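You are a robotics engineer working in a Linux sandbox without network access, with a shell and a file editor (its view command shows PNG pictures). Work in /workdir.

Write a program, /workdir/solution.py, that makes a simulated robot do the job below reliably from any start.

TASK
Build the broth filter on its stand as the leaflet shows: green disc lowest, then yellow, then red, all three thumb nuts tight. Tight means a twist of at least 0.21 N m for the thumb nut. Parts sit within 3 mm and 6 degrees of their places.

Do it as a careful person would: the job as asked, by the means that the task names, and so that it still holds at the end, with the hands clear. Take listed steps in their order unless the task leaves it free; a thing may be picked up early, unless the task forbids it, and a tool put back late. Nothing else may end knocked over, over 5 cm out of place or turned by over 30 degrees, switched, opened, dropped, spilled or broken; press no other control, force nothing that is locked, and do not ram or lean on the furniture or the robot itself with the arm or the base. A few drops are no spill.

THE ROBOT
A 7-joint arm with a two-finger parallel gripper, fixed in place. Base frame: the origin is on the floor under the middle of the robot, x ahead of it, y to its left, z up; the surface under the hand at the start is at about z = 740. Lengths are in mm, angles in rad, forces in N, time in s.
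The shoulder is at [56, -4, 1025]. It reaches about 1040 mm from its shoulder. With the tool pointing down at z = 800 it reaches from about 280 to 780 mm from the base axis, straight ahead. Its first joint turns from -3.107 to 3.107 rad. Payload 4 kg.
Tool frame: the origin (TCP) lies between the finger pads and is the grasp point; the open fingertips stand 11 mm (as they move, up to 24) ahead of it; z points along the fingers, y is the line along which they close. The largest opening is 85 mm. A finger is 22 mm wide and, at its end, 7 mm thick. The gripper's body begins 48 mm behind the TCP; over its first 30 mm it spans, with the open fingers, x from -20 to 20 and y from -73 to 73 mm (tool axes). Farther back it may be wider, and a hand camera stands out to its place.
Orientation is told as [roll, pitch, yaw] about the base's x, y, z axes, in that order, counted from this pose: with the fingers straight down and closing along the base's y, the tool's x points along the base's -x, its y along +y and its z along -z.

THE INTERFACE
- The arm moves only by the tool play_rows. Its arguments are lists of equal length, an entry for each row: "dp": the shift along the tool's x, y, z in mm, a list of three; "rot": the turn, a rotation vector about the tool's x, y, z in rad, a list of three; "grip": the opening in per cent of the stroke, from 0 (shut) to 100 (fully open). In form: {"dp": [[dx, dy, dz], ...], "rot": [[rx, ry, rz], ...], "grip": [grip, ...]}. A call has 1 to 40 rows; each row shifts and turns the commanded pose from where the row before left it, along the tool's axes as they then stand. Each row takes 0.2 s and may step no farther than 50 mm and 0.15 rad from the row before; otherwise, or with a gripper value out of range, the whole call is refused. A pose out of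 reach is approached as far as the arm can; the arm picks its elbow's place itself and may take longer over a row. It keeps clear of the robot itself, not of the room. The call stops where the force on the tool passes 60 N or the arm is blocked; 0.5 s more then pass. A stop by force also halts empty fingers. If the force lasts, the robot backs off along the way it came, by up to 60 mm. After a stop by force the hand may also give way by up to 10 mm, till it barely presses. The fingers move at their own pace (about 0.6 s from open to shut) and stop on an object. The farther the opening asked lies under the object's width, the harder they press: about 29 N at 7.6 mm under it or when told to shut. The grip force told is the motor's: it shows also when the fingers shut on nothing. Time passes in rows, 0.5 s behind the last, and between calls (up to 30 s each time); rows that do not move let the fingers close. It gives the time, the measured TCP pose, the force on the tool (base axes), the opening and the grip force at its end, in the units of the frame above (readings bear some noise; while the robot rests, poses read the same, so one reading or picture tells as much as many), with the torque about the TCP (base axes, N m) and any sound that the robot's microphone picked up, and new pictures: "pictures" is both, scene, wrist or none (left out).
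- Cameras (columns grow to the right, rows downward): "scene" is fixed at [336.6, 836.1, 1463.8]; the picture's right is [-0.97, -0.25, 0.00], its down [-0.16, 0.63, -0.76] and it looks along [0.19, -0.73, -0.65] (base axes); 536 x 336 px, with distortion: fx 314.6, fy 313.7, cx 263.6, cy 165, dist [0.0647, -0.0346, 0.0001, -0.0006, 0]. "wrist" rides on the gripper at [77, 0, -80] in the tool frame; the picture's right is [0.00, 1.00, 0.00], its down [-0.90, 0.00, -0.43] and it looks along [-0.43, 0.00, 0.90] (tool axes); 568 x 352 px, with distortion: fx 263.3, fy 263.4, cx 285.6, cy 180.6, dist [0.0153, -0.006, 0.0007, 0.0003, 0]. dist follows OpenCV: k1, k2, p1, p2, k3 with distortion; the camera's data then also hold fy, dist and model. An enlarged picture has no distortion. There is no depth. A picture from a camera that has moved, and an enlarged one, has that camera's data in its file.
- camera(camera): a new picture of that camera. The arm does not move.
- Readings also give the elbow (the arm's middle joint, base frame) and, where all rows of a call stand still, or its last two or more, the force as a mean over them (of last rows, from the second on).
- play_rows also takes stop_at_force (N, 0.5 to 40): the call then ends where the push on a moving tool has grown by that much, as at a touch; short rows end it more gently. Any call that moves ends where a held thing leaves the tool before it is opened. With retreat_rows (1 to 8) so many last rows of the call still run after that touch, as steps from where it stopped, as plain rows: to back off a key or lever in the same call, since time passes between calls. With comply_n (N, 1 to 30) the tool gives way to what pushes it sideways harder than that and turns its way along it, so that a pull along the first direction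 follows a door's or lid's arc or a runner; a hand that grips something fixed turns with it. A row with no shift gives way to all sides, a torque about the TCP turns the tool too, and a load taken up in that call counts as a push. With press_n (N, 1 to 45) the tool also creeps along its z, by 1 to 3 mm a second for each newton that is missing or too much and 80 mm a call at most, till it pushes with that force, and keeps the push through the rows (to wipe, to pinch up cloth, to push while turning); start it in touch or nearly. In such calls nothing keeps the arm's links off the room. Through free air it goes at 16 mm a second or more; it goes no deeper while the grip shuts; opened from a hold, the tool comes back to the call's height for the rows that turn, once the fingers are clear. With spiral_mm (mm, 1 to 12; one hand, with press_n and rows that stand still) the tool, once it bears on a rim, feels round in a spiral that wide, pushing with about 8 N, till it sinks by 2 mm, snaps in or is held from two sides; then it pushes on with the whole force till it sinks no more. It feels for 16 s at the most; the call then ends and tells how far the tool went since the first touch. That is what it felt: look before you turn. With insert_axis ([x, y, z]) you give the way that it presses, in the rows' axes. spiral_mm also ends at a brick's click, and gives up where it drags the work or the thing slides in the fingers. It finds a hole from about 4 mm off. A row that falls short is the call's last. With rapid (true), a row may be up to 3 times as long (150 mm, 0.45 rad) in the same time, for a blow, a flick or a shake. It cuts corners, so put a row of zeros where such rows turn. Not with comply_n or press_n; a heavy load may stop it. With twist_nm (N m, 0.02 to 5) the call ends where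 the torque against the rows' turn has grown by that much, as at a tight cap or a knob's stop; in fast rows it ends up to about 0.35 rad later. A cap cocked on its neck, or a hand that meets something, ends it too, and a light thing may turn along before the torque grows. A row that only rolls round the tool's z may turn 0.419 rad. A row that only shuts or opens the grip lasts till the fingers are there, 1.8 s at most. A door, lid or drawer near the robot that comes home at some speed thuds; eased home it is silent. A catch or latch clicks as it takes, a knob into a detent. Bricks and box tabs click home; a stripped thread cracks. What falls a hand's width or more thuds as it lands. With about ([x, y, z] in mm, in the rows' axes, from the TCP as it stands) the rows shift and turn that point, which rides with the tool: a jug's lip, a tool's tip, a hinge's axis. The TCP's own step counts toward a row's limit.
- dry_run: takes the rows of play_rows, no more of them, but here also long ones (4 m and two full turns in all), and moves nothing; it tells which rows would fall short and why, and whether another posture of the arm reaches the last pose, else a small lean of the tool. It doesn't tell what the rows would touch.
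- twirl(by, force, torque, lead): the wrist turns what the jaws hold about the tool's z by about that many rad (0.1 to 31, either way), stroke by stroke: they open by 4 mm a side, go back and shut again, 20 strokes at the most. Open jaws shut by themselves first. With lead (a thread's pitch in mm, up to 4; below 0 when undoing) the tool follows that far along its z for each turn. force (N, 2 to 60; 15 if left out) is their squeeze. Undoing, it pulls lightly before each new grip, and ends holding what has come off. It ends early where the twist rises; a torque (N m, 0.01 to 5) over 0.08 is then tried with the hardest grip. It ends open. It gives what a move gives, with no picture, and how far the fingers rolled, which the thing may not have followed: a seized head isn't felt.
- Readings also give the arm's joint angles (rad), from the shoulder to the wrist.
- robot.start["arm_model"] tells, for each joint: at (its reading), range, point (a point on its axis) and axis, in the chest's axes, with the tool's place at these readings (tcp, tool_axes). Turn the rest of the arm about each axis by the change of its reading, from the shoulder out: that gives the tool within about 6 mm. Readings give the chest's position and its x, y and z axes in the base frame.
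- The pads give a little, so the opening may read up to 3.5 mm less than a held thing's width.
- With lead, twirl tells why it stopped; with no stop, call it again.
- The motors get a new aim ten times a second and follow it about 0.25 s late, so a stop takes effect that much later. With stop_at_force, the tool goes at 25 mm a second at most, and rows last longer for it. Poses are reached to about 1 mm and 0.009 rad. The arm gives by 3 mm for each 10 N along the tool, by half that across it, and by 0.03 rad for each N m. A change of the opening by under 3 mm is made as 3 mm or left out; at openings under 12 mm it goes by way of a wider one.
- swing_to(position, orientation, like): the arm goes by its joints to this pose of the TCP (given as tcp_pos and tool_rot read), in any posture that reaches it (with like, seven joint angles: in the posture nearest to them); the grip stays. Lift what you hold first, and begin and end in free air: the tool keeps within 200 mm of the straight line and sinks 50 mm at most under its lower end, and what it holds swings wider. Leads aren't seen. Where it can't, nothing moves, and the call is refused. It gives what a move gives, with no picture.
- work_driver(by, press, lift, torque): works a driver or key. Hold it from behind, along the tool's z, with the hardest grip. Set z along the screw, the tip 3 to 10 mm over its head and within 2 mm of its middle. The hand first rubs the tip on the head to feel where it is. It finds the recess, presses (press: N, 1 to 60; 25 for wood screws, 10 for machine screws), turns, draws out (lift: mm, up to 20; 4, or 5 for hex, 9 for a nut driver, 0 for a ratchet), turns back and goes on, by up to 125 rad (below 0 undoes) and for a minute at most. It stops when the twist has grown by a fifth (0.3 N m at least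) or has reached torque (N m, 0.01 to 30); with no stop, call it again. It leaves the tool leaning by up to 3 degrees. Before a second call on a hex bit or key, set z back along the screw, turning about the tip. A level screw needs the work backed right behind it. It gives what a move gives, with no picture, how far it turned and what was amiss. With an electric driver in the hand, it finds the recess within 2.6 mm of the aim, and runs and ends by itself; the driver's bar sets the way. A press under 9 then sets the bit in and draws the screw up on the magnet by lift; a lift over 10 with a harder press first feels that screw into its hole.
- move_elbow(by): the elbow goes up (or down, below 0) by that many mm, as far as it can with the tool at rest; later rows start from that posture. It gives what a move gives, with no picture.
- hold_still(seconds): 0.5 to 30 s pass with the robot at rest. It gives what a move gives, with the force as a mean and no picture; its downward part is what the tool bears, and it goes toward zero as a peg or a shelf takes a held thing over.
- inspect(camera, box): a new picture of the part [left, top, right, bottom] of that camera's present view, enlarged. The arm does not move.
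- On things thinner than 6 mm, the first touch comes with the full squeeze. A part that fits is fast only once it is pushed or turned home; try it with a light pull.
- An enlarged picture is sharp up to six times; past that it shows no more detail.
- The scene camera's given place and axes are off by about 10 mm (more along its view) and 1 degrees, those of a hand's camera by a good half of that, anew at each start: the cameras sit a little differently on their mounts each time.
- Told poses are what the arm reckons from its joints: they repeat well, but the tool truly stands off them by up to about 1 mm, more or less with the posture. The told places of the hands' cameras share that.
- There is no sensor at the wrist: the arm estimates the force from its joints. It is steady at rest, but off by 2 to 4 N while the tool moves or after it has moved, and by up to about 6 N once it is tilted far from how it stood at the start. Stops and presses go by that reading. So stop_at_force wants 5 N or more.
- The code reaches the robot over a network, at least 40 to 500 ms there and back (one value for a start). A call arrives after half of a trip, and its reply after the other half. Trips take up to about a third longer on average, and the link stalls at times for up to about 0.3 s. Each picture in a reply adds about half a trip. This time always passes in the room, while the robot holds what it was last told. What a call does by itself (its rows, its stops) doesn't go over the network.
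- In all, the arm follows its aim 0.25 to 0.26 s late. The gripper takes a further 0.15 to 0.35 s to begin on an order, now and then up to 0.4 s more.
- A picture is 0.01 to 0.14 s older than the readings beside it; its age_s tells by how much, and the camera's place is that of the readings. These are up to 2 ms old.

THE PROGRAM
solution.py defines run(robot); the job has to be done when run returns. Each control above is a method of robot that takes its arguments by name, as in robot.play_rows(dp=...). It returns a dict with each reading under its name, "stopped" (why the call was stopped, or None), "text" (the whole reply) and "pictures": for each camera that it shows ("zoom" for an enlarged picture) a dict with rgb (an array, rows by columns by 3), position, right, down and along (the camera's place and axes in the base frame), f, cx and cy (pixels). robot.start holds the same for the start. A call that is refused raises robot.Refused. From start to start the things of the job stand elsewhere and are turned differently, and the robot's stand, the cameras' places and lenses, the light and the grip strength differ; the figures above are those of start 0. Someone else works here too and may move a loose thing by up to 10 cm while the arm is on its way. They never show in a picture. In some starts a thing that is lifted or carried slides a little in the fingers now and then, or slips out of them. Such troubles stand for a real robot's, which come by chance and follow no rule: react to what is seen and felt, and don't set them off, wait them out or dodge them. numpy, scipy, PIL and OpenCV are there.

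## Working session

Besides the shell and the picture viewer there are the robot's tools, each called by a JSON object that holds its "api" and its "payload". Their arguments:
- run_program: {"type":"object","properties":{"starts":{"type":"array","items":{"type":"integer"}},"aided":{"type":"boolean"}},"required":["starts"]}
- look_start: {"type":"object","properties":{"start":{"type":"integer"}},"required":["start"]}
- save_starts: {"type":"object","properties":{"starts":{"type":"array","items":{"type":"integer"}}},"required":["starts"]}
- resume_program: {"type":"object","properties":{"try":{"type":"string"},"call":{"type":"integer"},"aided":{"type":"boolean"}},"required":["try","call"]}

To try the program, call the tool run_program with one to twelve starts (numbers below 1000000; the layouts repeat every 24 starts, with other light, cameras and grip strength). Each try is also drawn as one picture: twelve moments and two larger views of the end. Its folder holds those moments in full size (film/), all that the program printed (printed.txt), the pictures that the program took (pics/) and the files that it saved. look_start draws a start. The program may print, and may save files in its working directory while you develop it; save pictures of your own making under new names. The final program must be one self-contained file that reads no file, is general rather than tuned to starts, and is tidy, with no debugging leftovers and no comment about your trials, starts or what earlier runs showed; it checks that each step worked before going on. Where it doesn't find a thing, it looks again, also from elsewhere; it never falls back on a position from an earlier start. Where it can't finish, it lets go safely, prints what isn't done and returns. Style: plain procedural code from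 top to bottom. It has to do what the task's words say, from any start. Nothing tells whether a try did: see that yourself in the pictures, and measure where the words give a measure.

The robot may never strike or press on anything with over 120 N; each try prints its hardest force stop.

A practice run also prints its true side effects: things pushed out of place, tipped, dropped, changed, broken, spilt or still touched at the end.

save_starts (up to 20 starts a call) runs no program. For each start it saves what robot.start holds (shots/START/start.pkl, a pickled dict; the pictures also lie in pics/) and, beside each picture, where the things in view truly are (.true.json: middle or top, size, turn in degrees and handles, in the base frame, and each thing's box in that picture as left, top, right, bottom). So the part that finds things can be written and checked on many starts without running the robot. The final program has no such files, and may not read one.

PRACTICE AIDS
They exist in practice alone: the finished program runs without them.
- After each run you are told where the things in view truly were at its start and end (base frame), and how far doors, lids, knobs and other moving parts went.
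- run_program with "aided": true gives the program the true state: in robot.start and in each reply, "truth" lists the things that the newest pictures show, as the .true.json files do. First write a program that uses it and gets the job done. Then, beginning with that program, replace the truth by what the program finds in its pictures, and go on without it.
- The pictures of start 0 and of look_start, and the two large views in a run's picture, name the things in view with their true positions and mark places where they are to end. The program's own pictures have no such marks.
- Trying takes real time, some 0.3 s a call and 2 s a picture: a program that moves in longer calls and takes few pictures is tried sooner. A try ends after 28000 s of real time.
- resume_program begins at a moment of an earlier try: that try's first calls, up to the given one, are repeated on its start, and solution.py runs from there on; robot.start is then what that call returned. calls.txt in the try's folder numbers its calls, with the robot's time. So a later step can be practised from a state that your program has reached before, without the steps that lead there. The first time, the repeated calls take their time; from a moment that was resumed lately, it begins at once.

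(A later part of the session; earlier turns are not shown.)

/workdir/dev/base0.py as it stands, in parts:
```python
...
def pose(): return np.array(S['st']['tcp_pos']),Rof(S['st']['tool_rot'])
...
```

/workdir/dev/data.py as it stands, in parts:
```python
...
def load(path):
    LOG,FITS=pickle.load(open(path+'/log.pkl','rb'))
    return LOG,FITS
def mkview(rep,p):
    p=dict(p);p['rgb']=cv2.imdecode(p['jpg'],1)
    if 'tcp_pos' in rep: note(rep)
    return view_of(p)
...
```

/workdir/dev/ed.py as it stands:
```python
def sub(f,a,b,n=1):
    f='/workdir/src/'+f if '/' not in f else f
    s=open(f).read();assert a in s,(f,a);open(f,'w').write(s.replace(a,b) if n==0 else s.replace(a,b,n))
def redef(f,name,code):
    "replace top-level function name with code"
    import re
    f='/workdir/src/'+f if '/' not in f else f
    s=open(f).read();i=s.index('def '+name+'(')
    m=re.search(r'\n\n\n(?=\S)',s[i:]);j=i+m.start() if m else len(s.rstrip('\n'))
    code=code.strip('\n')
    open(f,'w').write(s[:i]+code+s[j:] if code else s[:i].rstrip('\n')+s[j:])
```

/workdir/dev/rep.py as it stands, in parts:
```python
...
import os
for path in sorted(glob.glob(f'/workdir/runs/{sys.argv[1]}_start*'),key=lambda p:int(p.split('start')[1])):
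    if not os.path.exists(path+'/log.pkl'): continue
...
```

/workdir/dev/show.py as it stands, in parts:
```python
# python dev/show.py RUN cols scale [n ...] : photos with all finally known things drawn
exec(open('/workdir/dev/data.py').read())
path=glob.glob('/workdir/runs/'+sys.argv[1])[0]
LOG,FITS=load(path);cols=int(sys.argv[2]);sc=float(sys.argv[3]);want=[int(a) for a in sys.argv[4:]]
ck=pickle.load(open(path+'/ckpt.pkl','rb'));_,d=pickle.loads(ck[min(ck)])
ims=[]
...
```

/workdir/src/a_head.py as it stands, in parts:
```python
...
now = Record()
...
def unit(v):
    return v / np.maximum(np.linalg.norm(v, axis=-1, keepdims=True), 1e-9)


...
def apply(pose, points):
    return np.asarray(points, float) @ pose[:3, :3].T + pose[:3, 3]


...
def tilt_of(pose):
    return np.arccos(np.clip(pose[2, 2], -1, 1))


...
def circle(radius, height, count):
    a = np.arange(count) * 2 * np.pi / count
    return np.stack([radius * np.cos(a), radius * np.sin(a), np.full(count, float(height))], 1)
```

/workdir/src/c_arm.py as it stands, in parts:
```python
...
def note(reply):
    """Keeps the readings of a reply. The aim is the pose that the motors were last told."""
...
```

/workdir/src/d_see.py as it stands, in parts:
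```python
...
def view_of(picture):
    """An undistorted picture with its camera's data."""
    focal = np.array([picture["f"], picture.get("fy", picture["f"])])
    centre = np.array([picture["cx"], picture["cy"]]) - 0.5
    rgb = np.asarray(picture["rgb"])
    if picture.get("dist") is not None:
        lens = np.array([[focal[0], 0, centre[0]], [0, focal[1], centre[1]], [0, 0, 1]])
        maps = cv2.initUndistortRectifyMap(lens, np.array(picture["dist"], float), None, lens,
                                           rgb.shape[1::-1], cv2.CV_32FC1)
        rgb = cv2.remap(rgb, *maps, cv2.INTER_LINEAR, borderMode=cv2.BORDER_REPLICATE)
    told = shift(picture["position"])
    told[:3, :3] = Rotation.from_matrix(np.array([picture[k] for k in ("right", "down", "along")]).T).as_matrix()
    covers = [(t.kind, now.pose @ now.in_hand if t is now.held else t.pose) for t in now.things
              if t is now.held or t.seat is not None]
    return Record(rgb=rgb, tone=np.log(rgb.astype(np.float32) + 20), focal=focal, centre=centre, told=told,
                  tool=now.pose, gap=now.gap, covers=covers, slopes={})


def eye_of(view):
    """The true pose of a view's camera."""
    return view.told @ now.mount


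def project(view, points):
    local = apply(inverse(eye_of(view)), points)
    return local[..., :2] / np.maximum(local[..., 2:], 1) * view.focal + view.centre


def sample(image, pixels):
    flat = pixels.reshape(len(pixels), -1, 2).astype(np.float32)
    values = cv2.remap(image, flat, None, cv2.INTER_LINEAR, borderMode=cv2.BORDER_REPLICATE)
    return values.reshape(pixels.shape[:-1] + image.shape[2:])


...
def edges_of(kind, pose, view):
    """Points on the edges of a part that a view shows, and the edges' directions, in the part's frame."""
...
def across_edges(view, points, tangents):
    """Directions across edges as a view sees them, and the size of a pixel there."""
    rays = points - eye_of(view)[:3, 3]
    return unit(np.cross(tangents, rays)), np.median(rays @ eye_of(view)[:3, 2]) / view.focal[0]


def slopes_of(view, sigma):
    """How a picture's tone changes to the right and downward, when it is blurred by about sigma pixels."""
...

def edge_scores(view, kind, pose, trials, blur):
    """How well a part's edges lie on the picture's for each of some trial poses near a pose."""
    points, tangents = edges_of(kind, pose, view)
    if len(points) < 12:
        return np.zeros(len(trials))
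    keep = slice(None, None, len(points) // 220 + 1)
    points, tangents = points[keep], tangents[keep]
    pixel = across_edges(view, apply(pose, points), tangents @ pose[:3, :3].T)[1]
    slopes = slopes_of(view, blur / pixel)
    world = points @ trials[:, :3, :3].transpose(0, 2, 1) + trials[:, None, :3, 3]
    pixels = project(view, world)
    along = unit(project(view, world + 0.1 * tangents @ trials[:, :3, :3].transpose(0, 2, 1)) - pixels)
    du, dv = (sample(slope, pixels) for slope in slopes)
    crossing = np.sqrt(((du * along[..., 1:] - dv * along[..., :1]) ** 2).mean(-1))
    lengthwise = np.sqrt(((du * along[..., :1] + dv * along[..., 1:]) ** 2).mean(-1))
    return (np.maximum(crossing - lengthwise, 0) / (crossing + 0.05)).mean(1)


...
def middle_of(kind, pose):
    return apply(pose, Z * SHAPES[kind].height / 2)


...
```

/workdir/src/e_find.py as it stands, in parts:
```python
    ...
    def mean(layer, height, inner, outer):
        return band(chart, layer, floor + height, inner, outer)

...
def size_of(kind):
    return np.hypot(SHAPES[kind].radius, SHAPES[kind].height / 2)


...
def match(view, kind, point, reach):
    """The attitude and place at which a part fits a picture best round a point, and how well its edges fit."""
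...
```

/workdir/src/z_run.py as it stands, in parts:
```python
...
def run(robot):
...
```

View /tmp/m5.png

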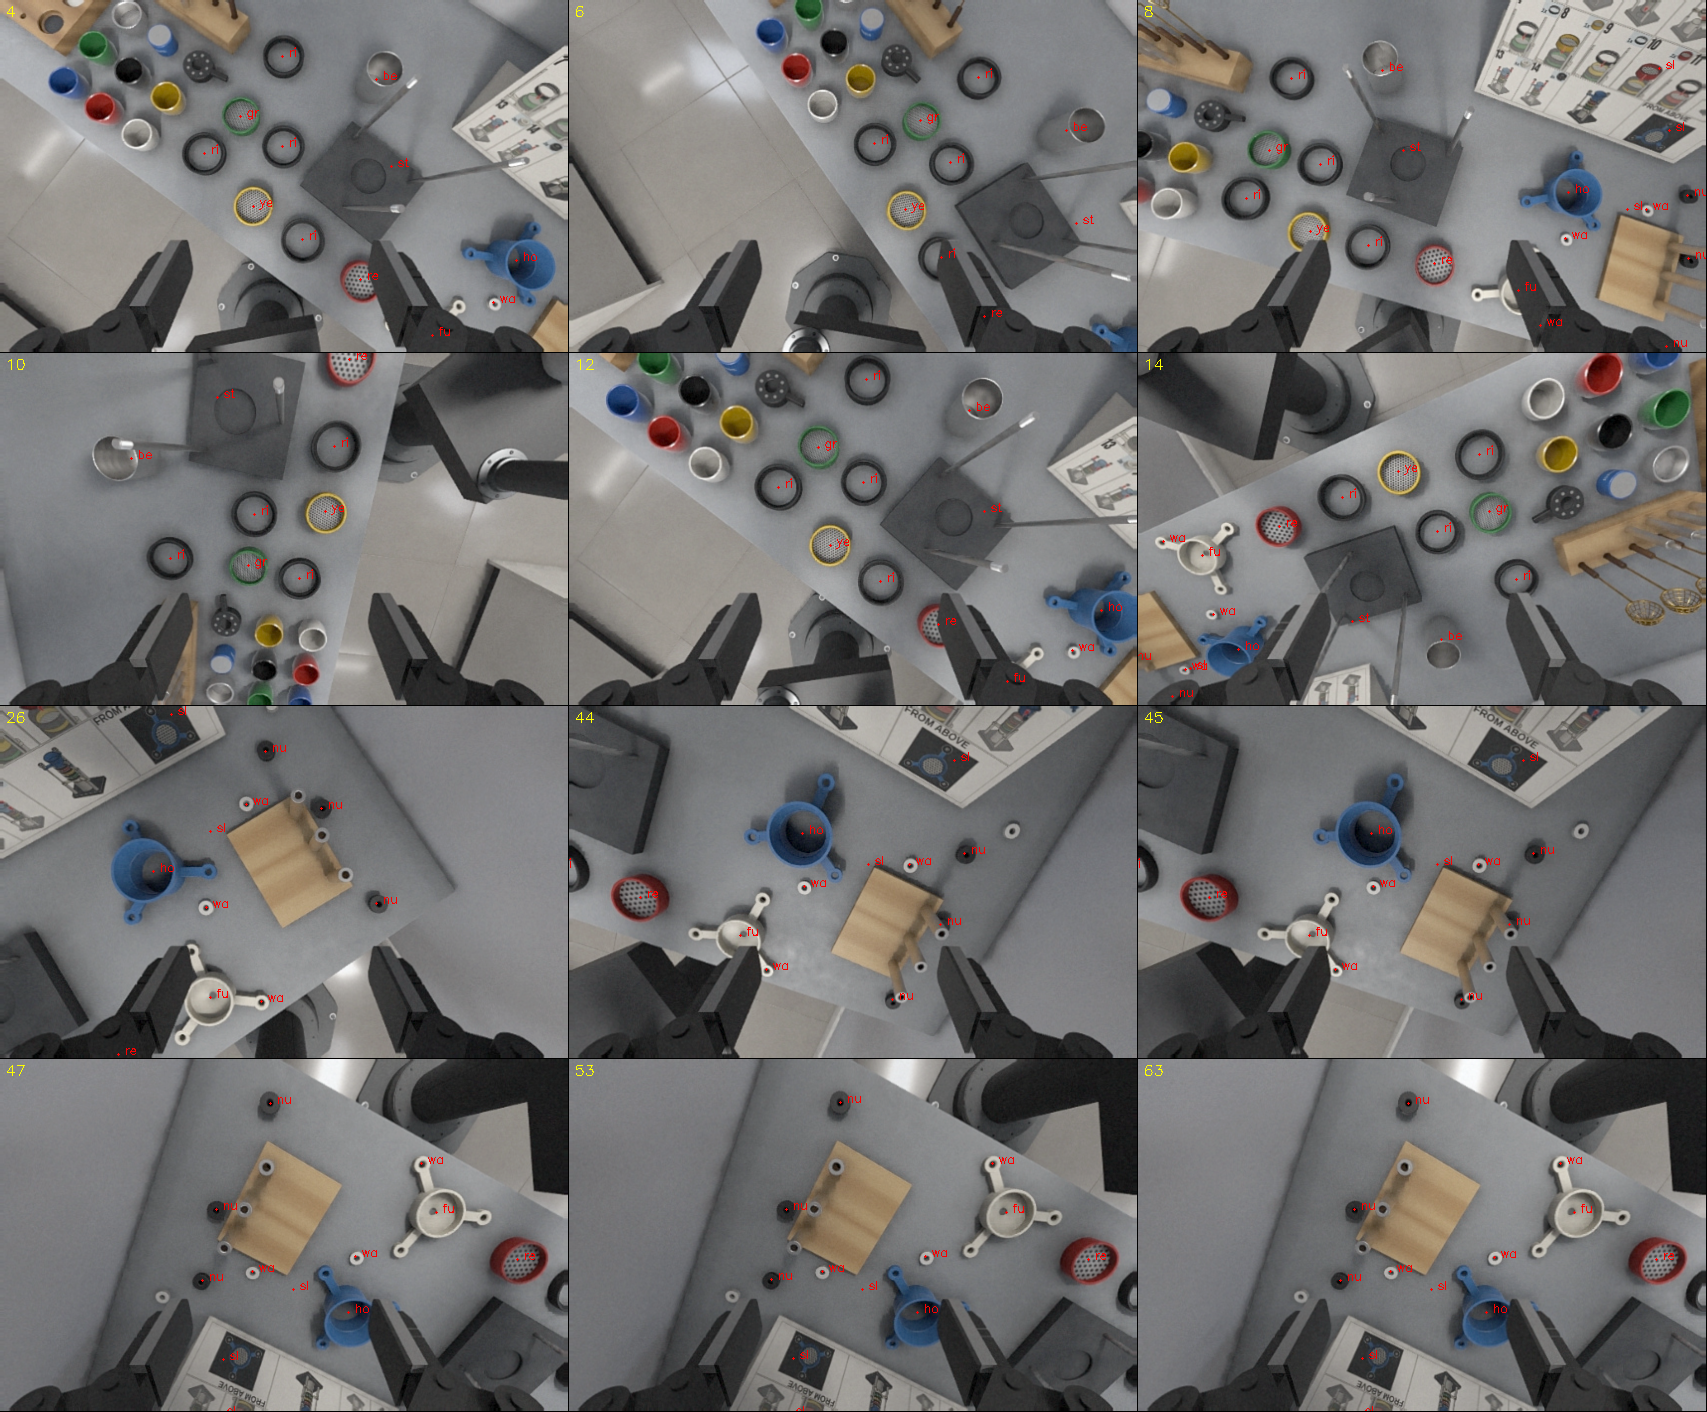

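View /tmp/m.png

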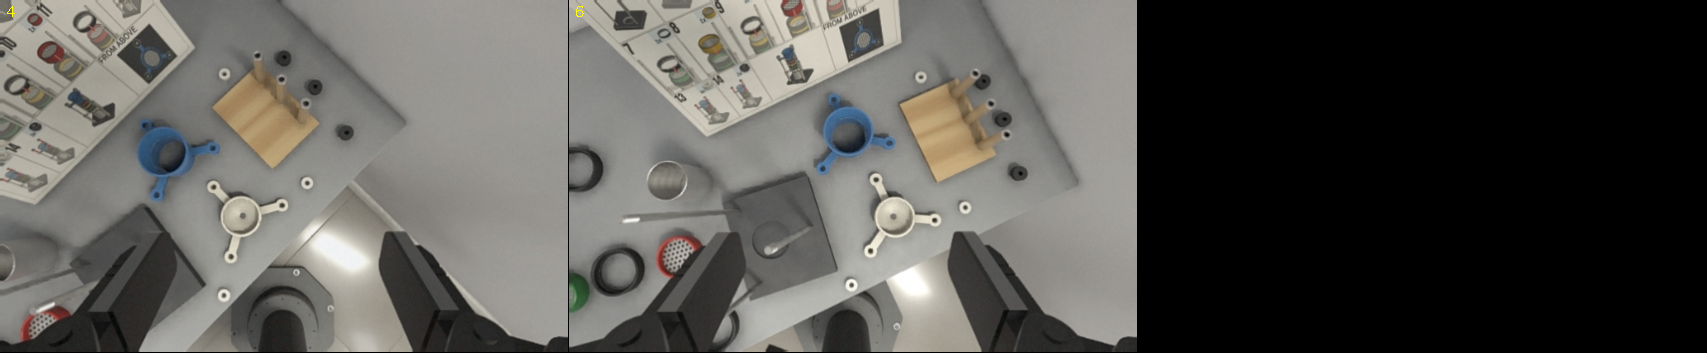

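```bash
cd /workdir && cat > dev/mrep.py <<'EOF'
# python dev/mrep.py RUN : sheet of all matches > thr with the fitted edges
exec(open('/workdir/dev/data.py').read())
import os
ims=[];thr=float(sys.argv[2])
for path in sorted(glob.glob(f'/workdir/runs/{sys.argv[1]}'),key=lambda p:int(p.split('start')[1])):
    if not os.path.exists(path+'/match.pkl'): continue
    LOG,FITS=load(path);M=pickle.load(open(path+'/match.pkl','rb'));s=path.split('start')[1]
    ck=pickle.load(open(path+'/ckpt.pkl','rb'));_,d=pickle.loads(ck[min(ck)])
    best={}
    for n,kind,point,p,sc in M:
        if sc>best.get(n,(0,))[0]: best[n]=(sc,kind,p,point)
    for m,name,kw,rep,pics in LOG:
        if 'tcp_pos' in rep: note(rep)
        if m in best and best[m][0]>thr:
            sc,kind,p,point=best[m];now.mount=d['mount'];v=mkview(rep,list(pics.values())[-1])
            c=project(v,middle_of(kind,p));k=np.linalg.norm(project(v,middle_of(kind,p)+eye_of(v)[:3,0]*size_of(kind)*1.6)-c);z=60/k
            im=cv2.warpAffine(v.rgb[...,::-1],np.array([[z,0,60-z*c[0]],[0,z,60-z*c[1]]]),(120,120));im=(255*(im/255.)**0.7).astype('u1')
            P,_=edges_of(kind,p,v)
            for u in (project(v,apply(p,P))-c)*z+60: im[int(np.clip(u[1],0,119)),int(np.clip(u[0],0,119))]=(0,0,255)
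            kept=any(t.kind==kind and np.linalg.norm(middle_of(kind,t.pose)-middle_of(kind,p))<9 for t in d['things'])
            cv2.putText(im,f'{s}:{m} {kind[0]}{np.degrees(tilt_of(p)):.0f}',(1,10),0,.38,(0,255,255),1);cv2.putText(im,f'{sc:.2f}'+' K'*kept,(1,117),0,.4,(0,255,0) if kept else (255,200,0),1)
            ims.append(im)
cols=14
while len(ims)%cols: ims.append(ims[0]*0)
cv2.imwrite('/tmp/m.png',np.vstack([np.hstack(ims[i:i+cols]) for i in range(0,len(ims),cols)]));print(len(ims))
EOF
python dev/mrep.py '033*' 0.4
```

```text
140
```

View /tmp/m.png

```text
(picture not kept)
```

```bash
cd /workdir && python - <<'EOF'
import sys;sys.path.insert(0,'dev')
from ed import *
redef('d_see.py','edge_scores','''
def edge_matches(view, kind, pose, trials, blur):
    """For trial poses near a pose: how well each point of a part's edges lies on the picture's, and how they run."""
    points, tangents = edges_of(kind, pose, view)
    if len(points) < 12:
        return np.zeros((len(trials), 1)), np.ones((len(trials), 1, 2))
    keep = slice(None, None, len(points) // 220 + 1)
    points, tangents = points[keep], tangents[keep]
    pixel = across_edges(view, apply(pose, points), tangents @ pose[:3, :3].T)[1]
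    slopes = slopes_of(view, blur / pixel)
    world = points @ trials[:, :3, :3].transpose(0, 2, 1) + trials[:, None, :3, 3]
    pixels = project(view, world)
    along = unit(project(view, world + 0.1 * tangents @ trials[:, :3, :3].transpose(0, 2, 1)) - pixels)
    du, dv = (sample(slope, pixels) for slope in slopes)
    crossing = np.sqrt(((du * along[..., 1:] - dv * along[..., :1]) ** 2).mean(-1))
    lengthwise = np.sqrt(((du * along[..., :1] + dv * along[..., 1:]) ** 2).mean(-1))
    return np.maximum(crossing - lengthwise, 0) / (crossing + 0.05), along


def edge_scores(view, kind, pose, trials, blur):
    return edge_matches(view, kind, pose, trials, blur)[0].mean(1)


def certainty(view, kind, pose):
    """How well those edges of a part fit that run the way in which they fit worst: a mere line scores nothing."""
    (matches,), (along,) = edge_matches(view, kind, pose, pose[None], 0.4)
    weights = (along @ circle(1, 0, 12)[:6, :2].T) ** 8 + 1e-9
    return (matches @ weights / weights.sum(0)).min()
''')
EOF
cat > dev/crep.py <<'EOF'
exec(open('/workdir/dev/data.py').read())
import os
ims=[]
for path in sorted(glob.glob(f'/workdir/runs/{sys.argv[1]}'),key=lambda p:int(p.split('start')[1])):
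    if not os.path.exists(path+'/match.pkl'): continue
    LOG,FITS=load(path);s=path.split('start')[1]
    ck=pickle.load(open(path+'/ckpt.pkl','rb'));_,d=pickle.loads(ck[min(ck)]);now.mount=d['mount']
    V={}
    for m,name,kw,rep,pics in LOG:
        if 'tcp_pos' in rep: note(rep)
        if pics and m: V[m]=(mkview,rep,list(pics.values())[-1],now.pose,now.gap)
    def get(m):
        now.pose,now.gap=V[m][3:];return mkview(V[m][1],V[m][2])
    M=pickle.load(open(path+'/match.pkl','rb'))
    for f in FITS:
        if f[1]!='conf' or (f[4] and len(sys.argv)<3): continue
        n,_,kind,p,ok,told=f
        m=min([x for x in M if x[0]<n and x[1]==kind and np.allclose(V[x[0]][2]['position'],told[:3,3])],key=lambda x:np.linalg.norm(x[3][:3,3]-p[:3,3]))
        for v,nn in ((get(m[0]),m[0]),(get(n),n)):
            c=project(v,middle_of(kind,p));k=np.linalg.norm(project(v,middle_of(kind,p)+eye_of(v)[:3,0]*size_of(kind)*1.8)-c);z=60/k
            im=cv2.warpAffine(v.rgb[...,::-1],np.array([[z,0,60-z*c[0]],[0,z,60-z*c[1]]]),(120,120));im=(255*(im/255.)**0.7).astype('u1')
            P,_=edges_of(kind,p,v)
            for u in (project(v,apply(p,P))-c)*z+60: im[int(np.clip(u[1],0,119)),int(np.clip(u[0],0,119))]=(0,0,255)
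            cv2.putText(im,f'{s}:{nn} {kind[0]}{np.degrees(tilt_of(p)):.0f}'+' OK'*int(ok),(1,10),0,.38,(0,255,255),1);cv2.putText(im,f'{edge_scores(v,kind,p,p[None],.4)[0]:.2f} c{certainty(v,kind,p):.2f}',(1,117),0,.4,(0,255,0),1)
            ims.append(im)
cols=12
while len(ims)%cols: ims.append(ims[0]*0)
cv2.imwrite('/tmp/m.png',np.vstack([np.hstack(ims[i:i+cols]) for i in range(0,len(ims),cols)]));print(len(ims))
EOF
python dev/crep.py '033*'
```

```text
84
```

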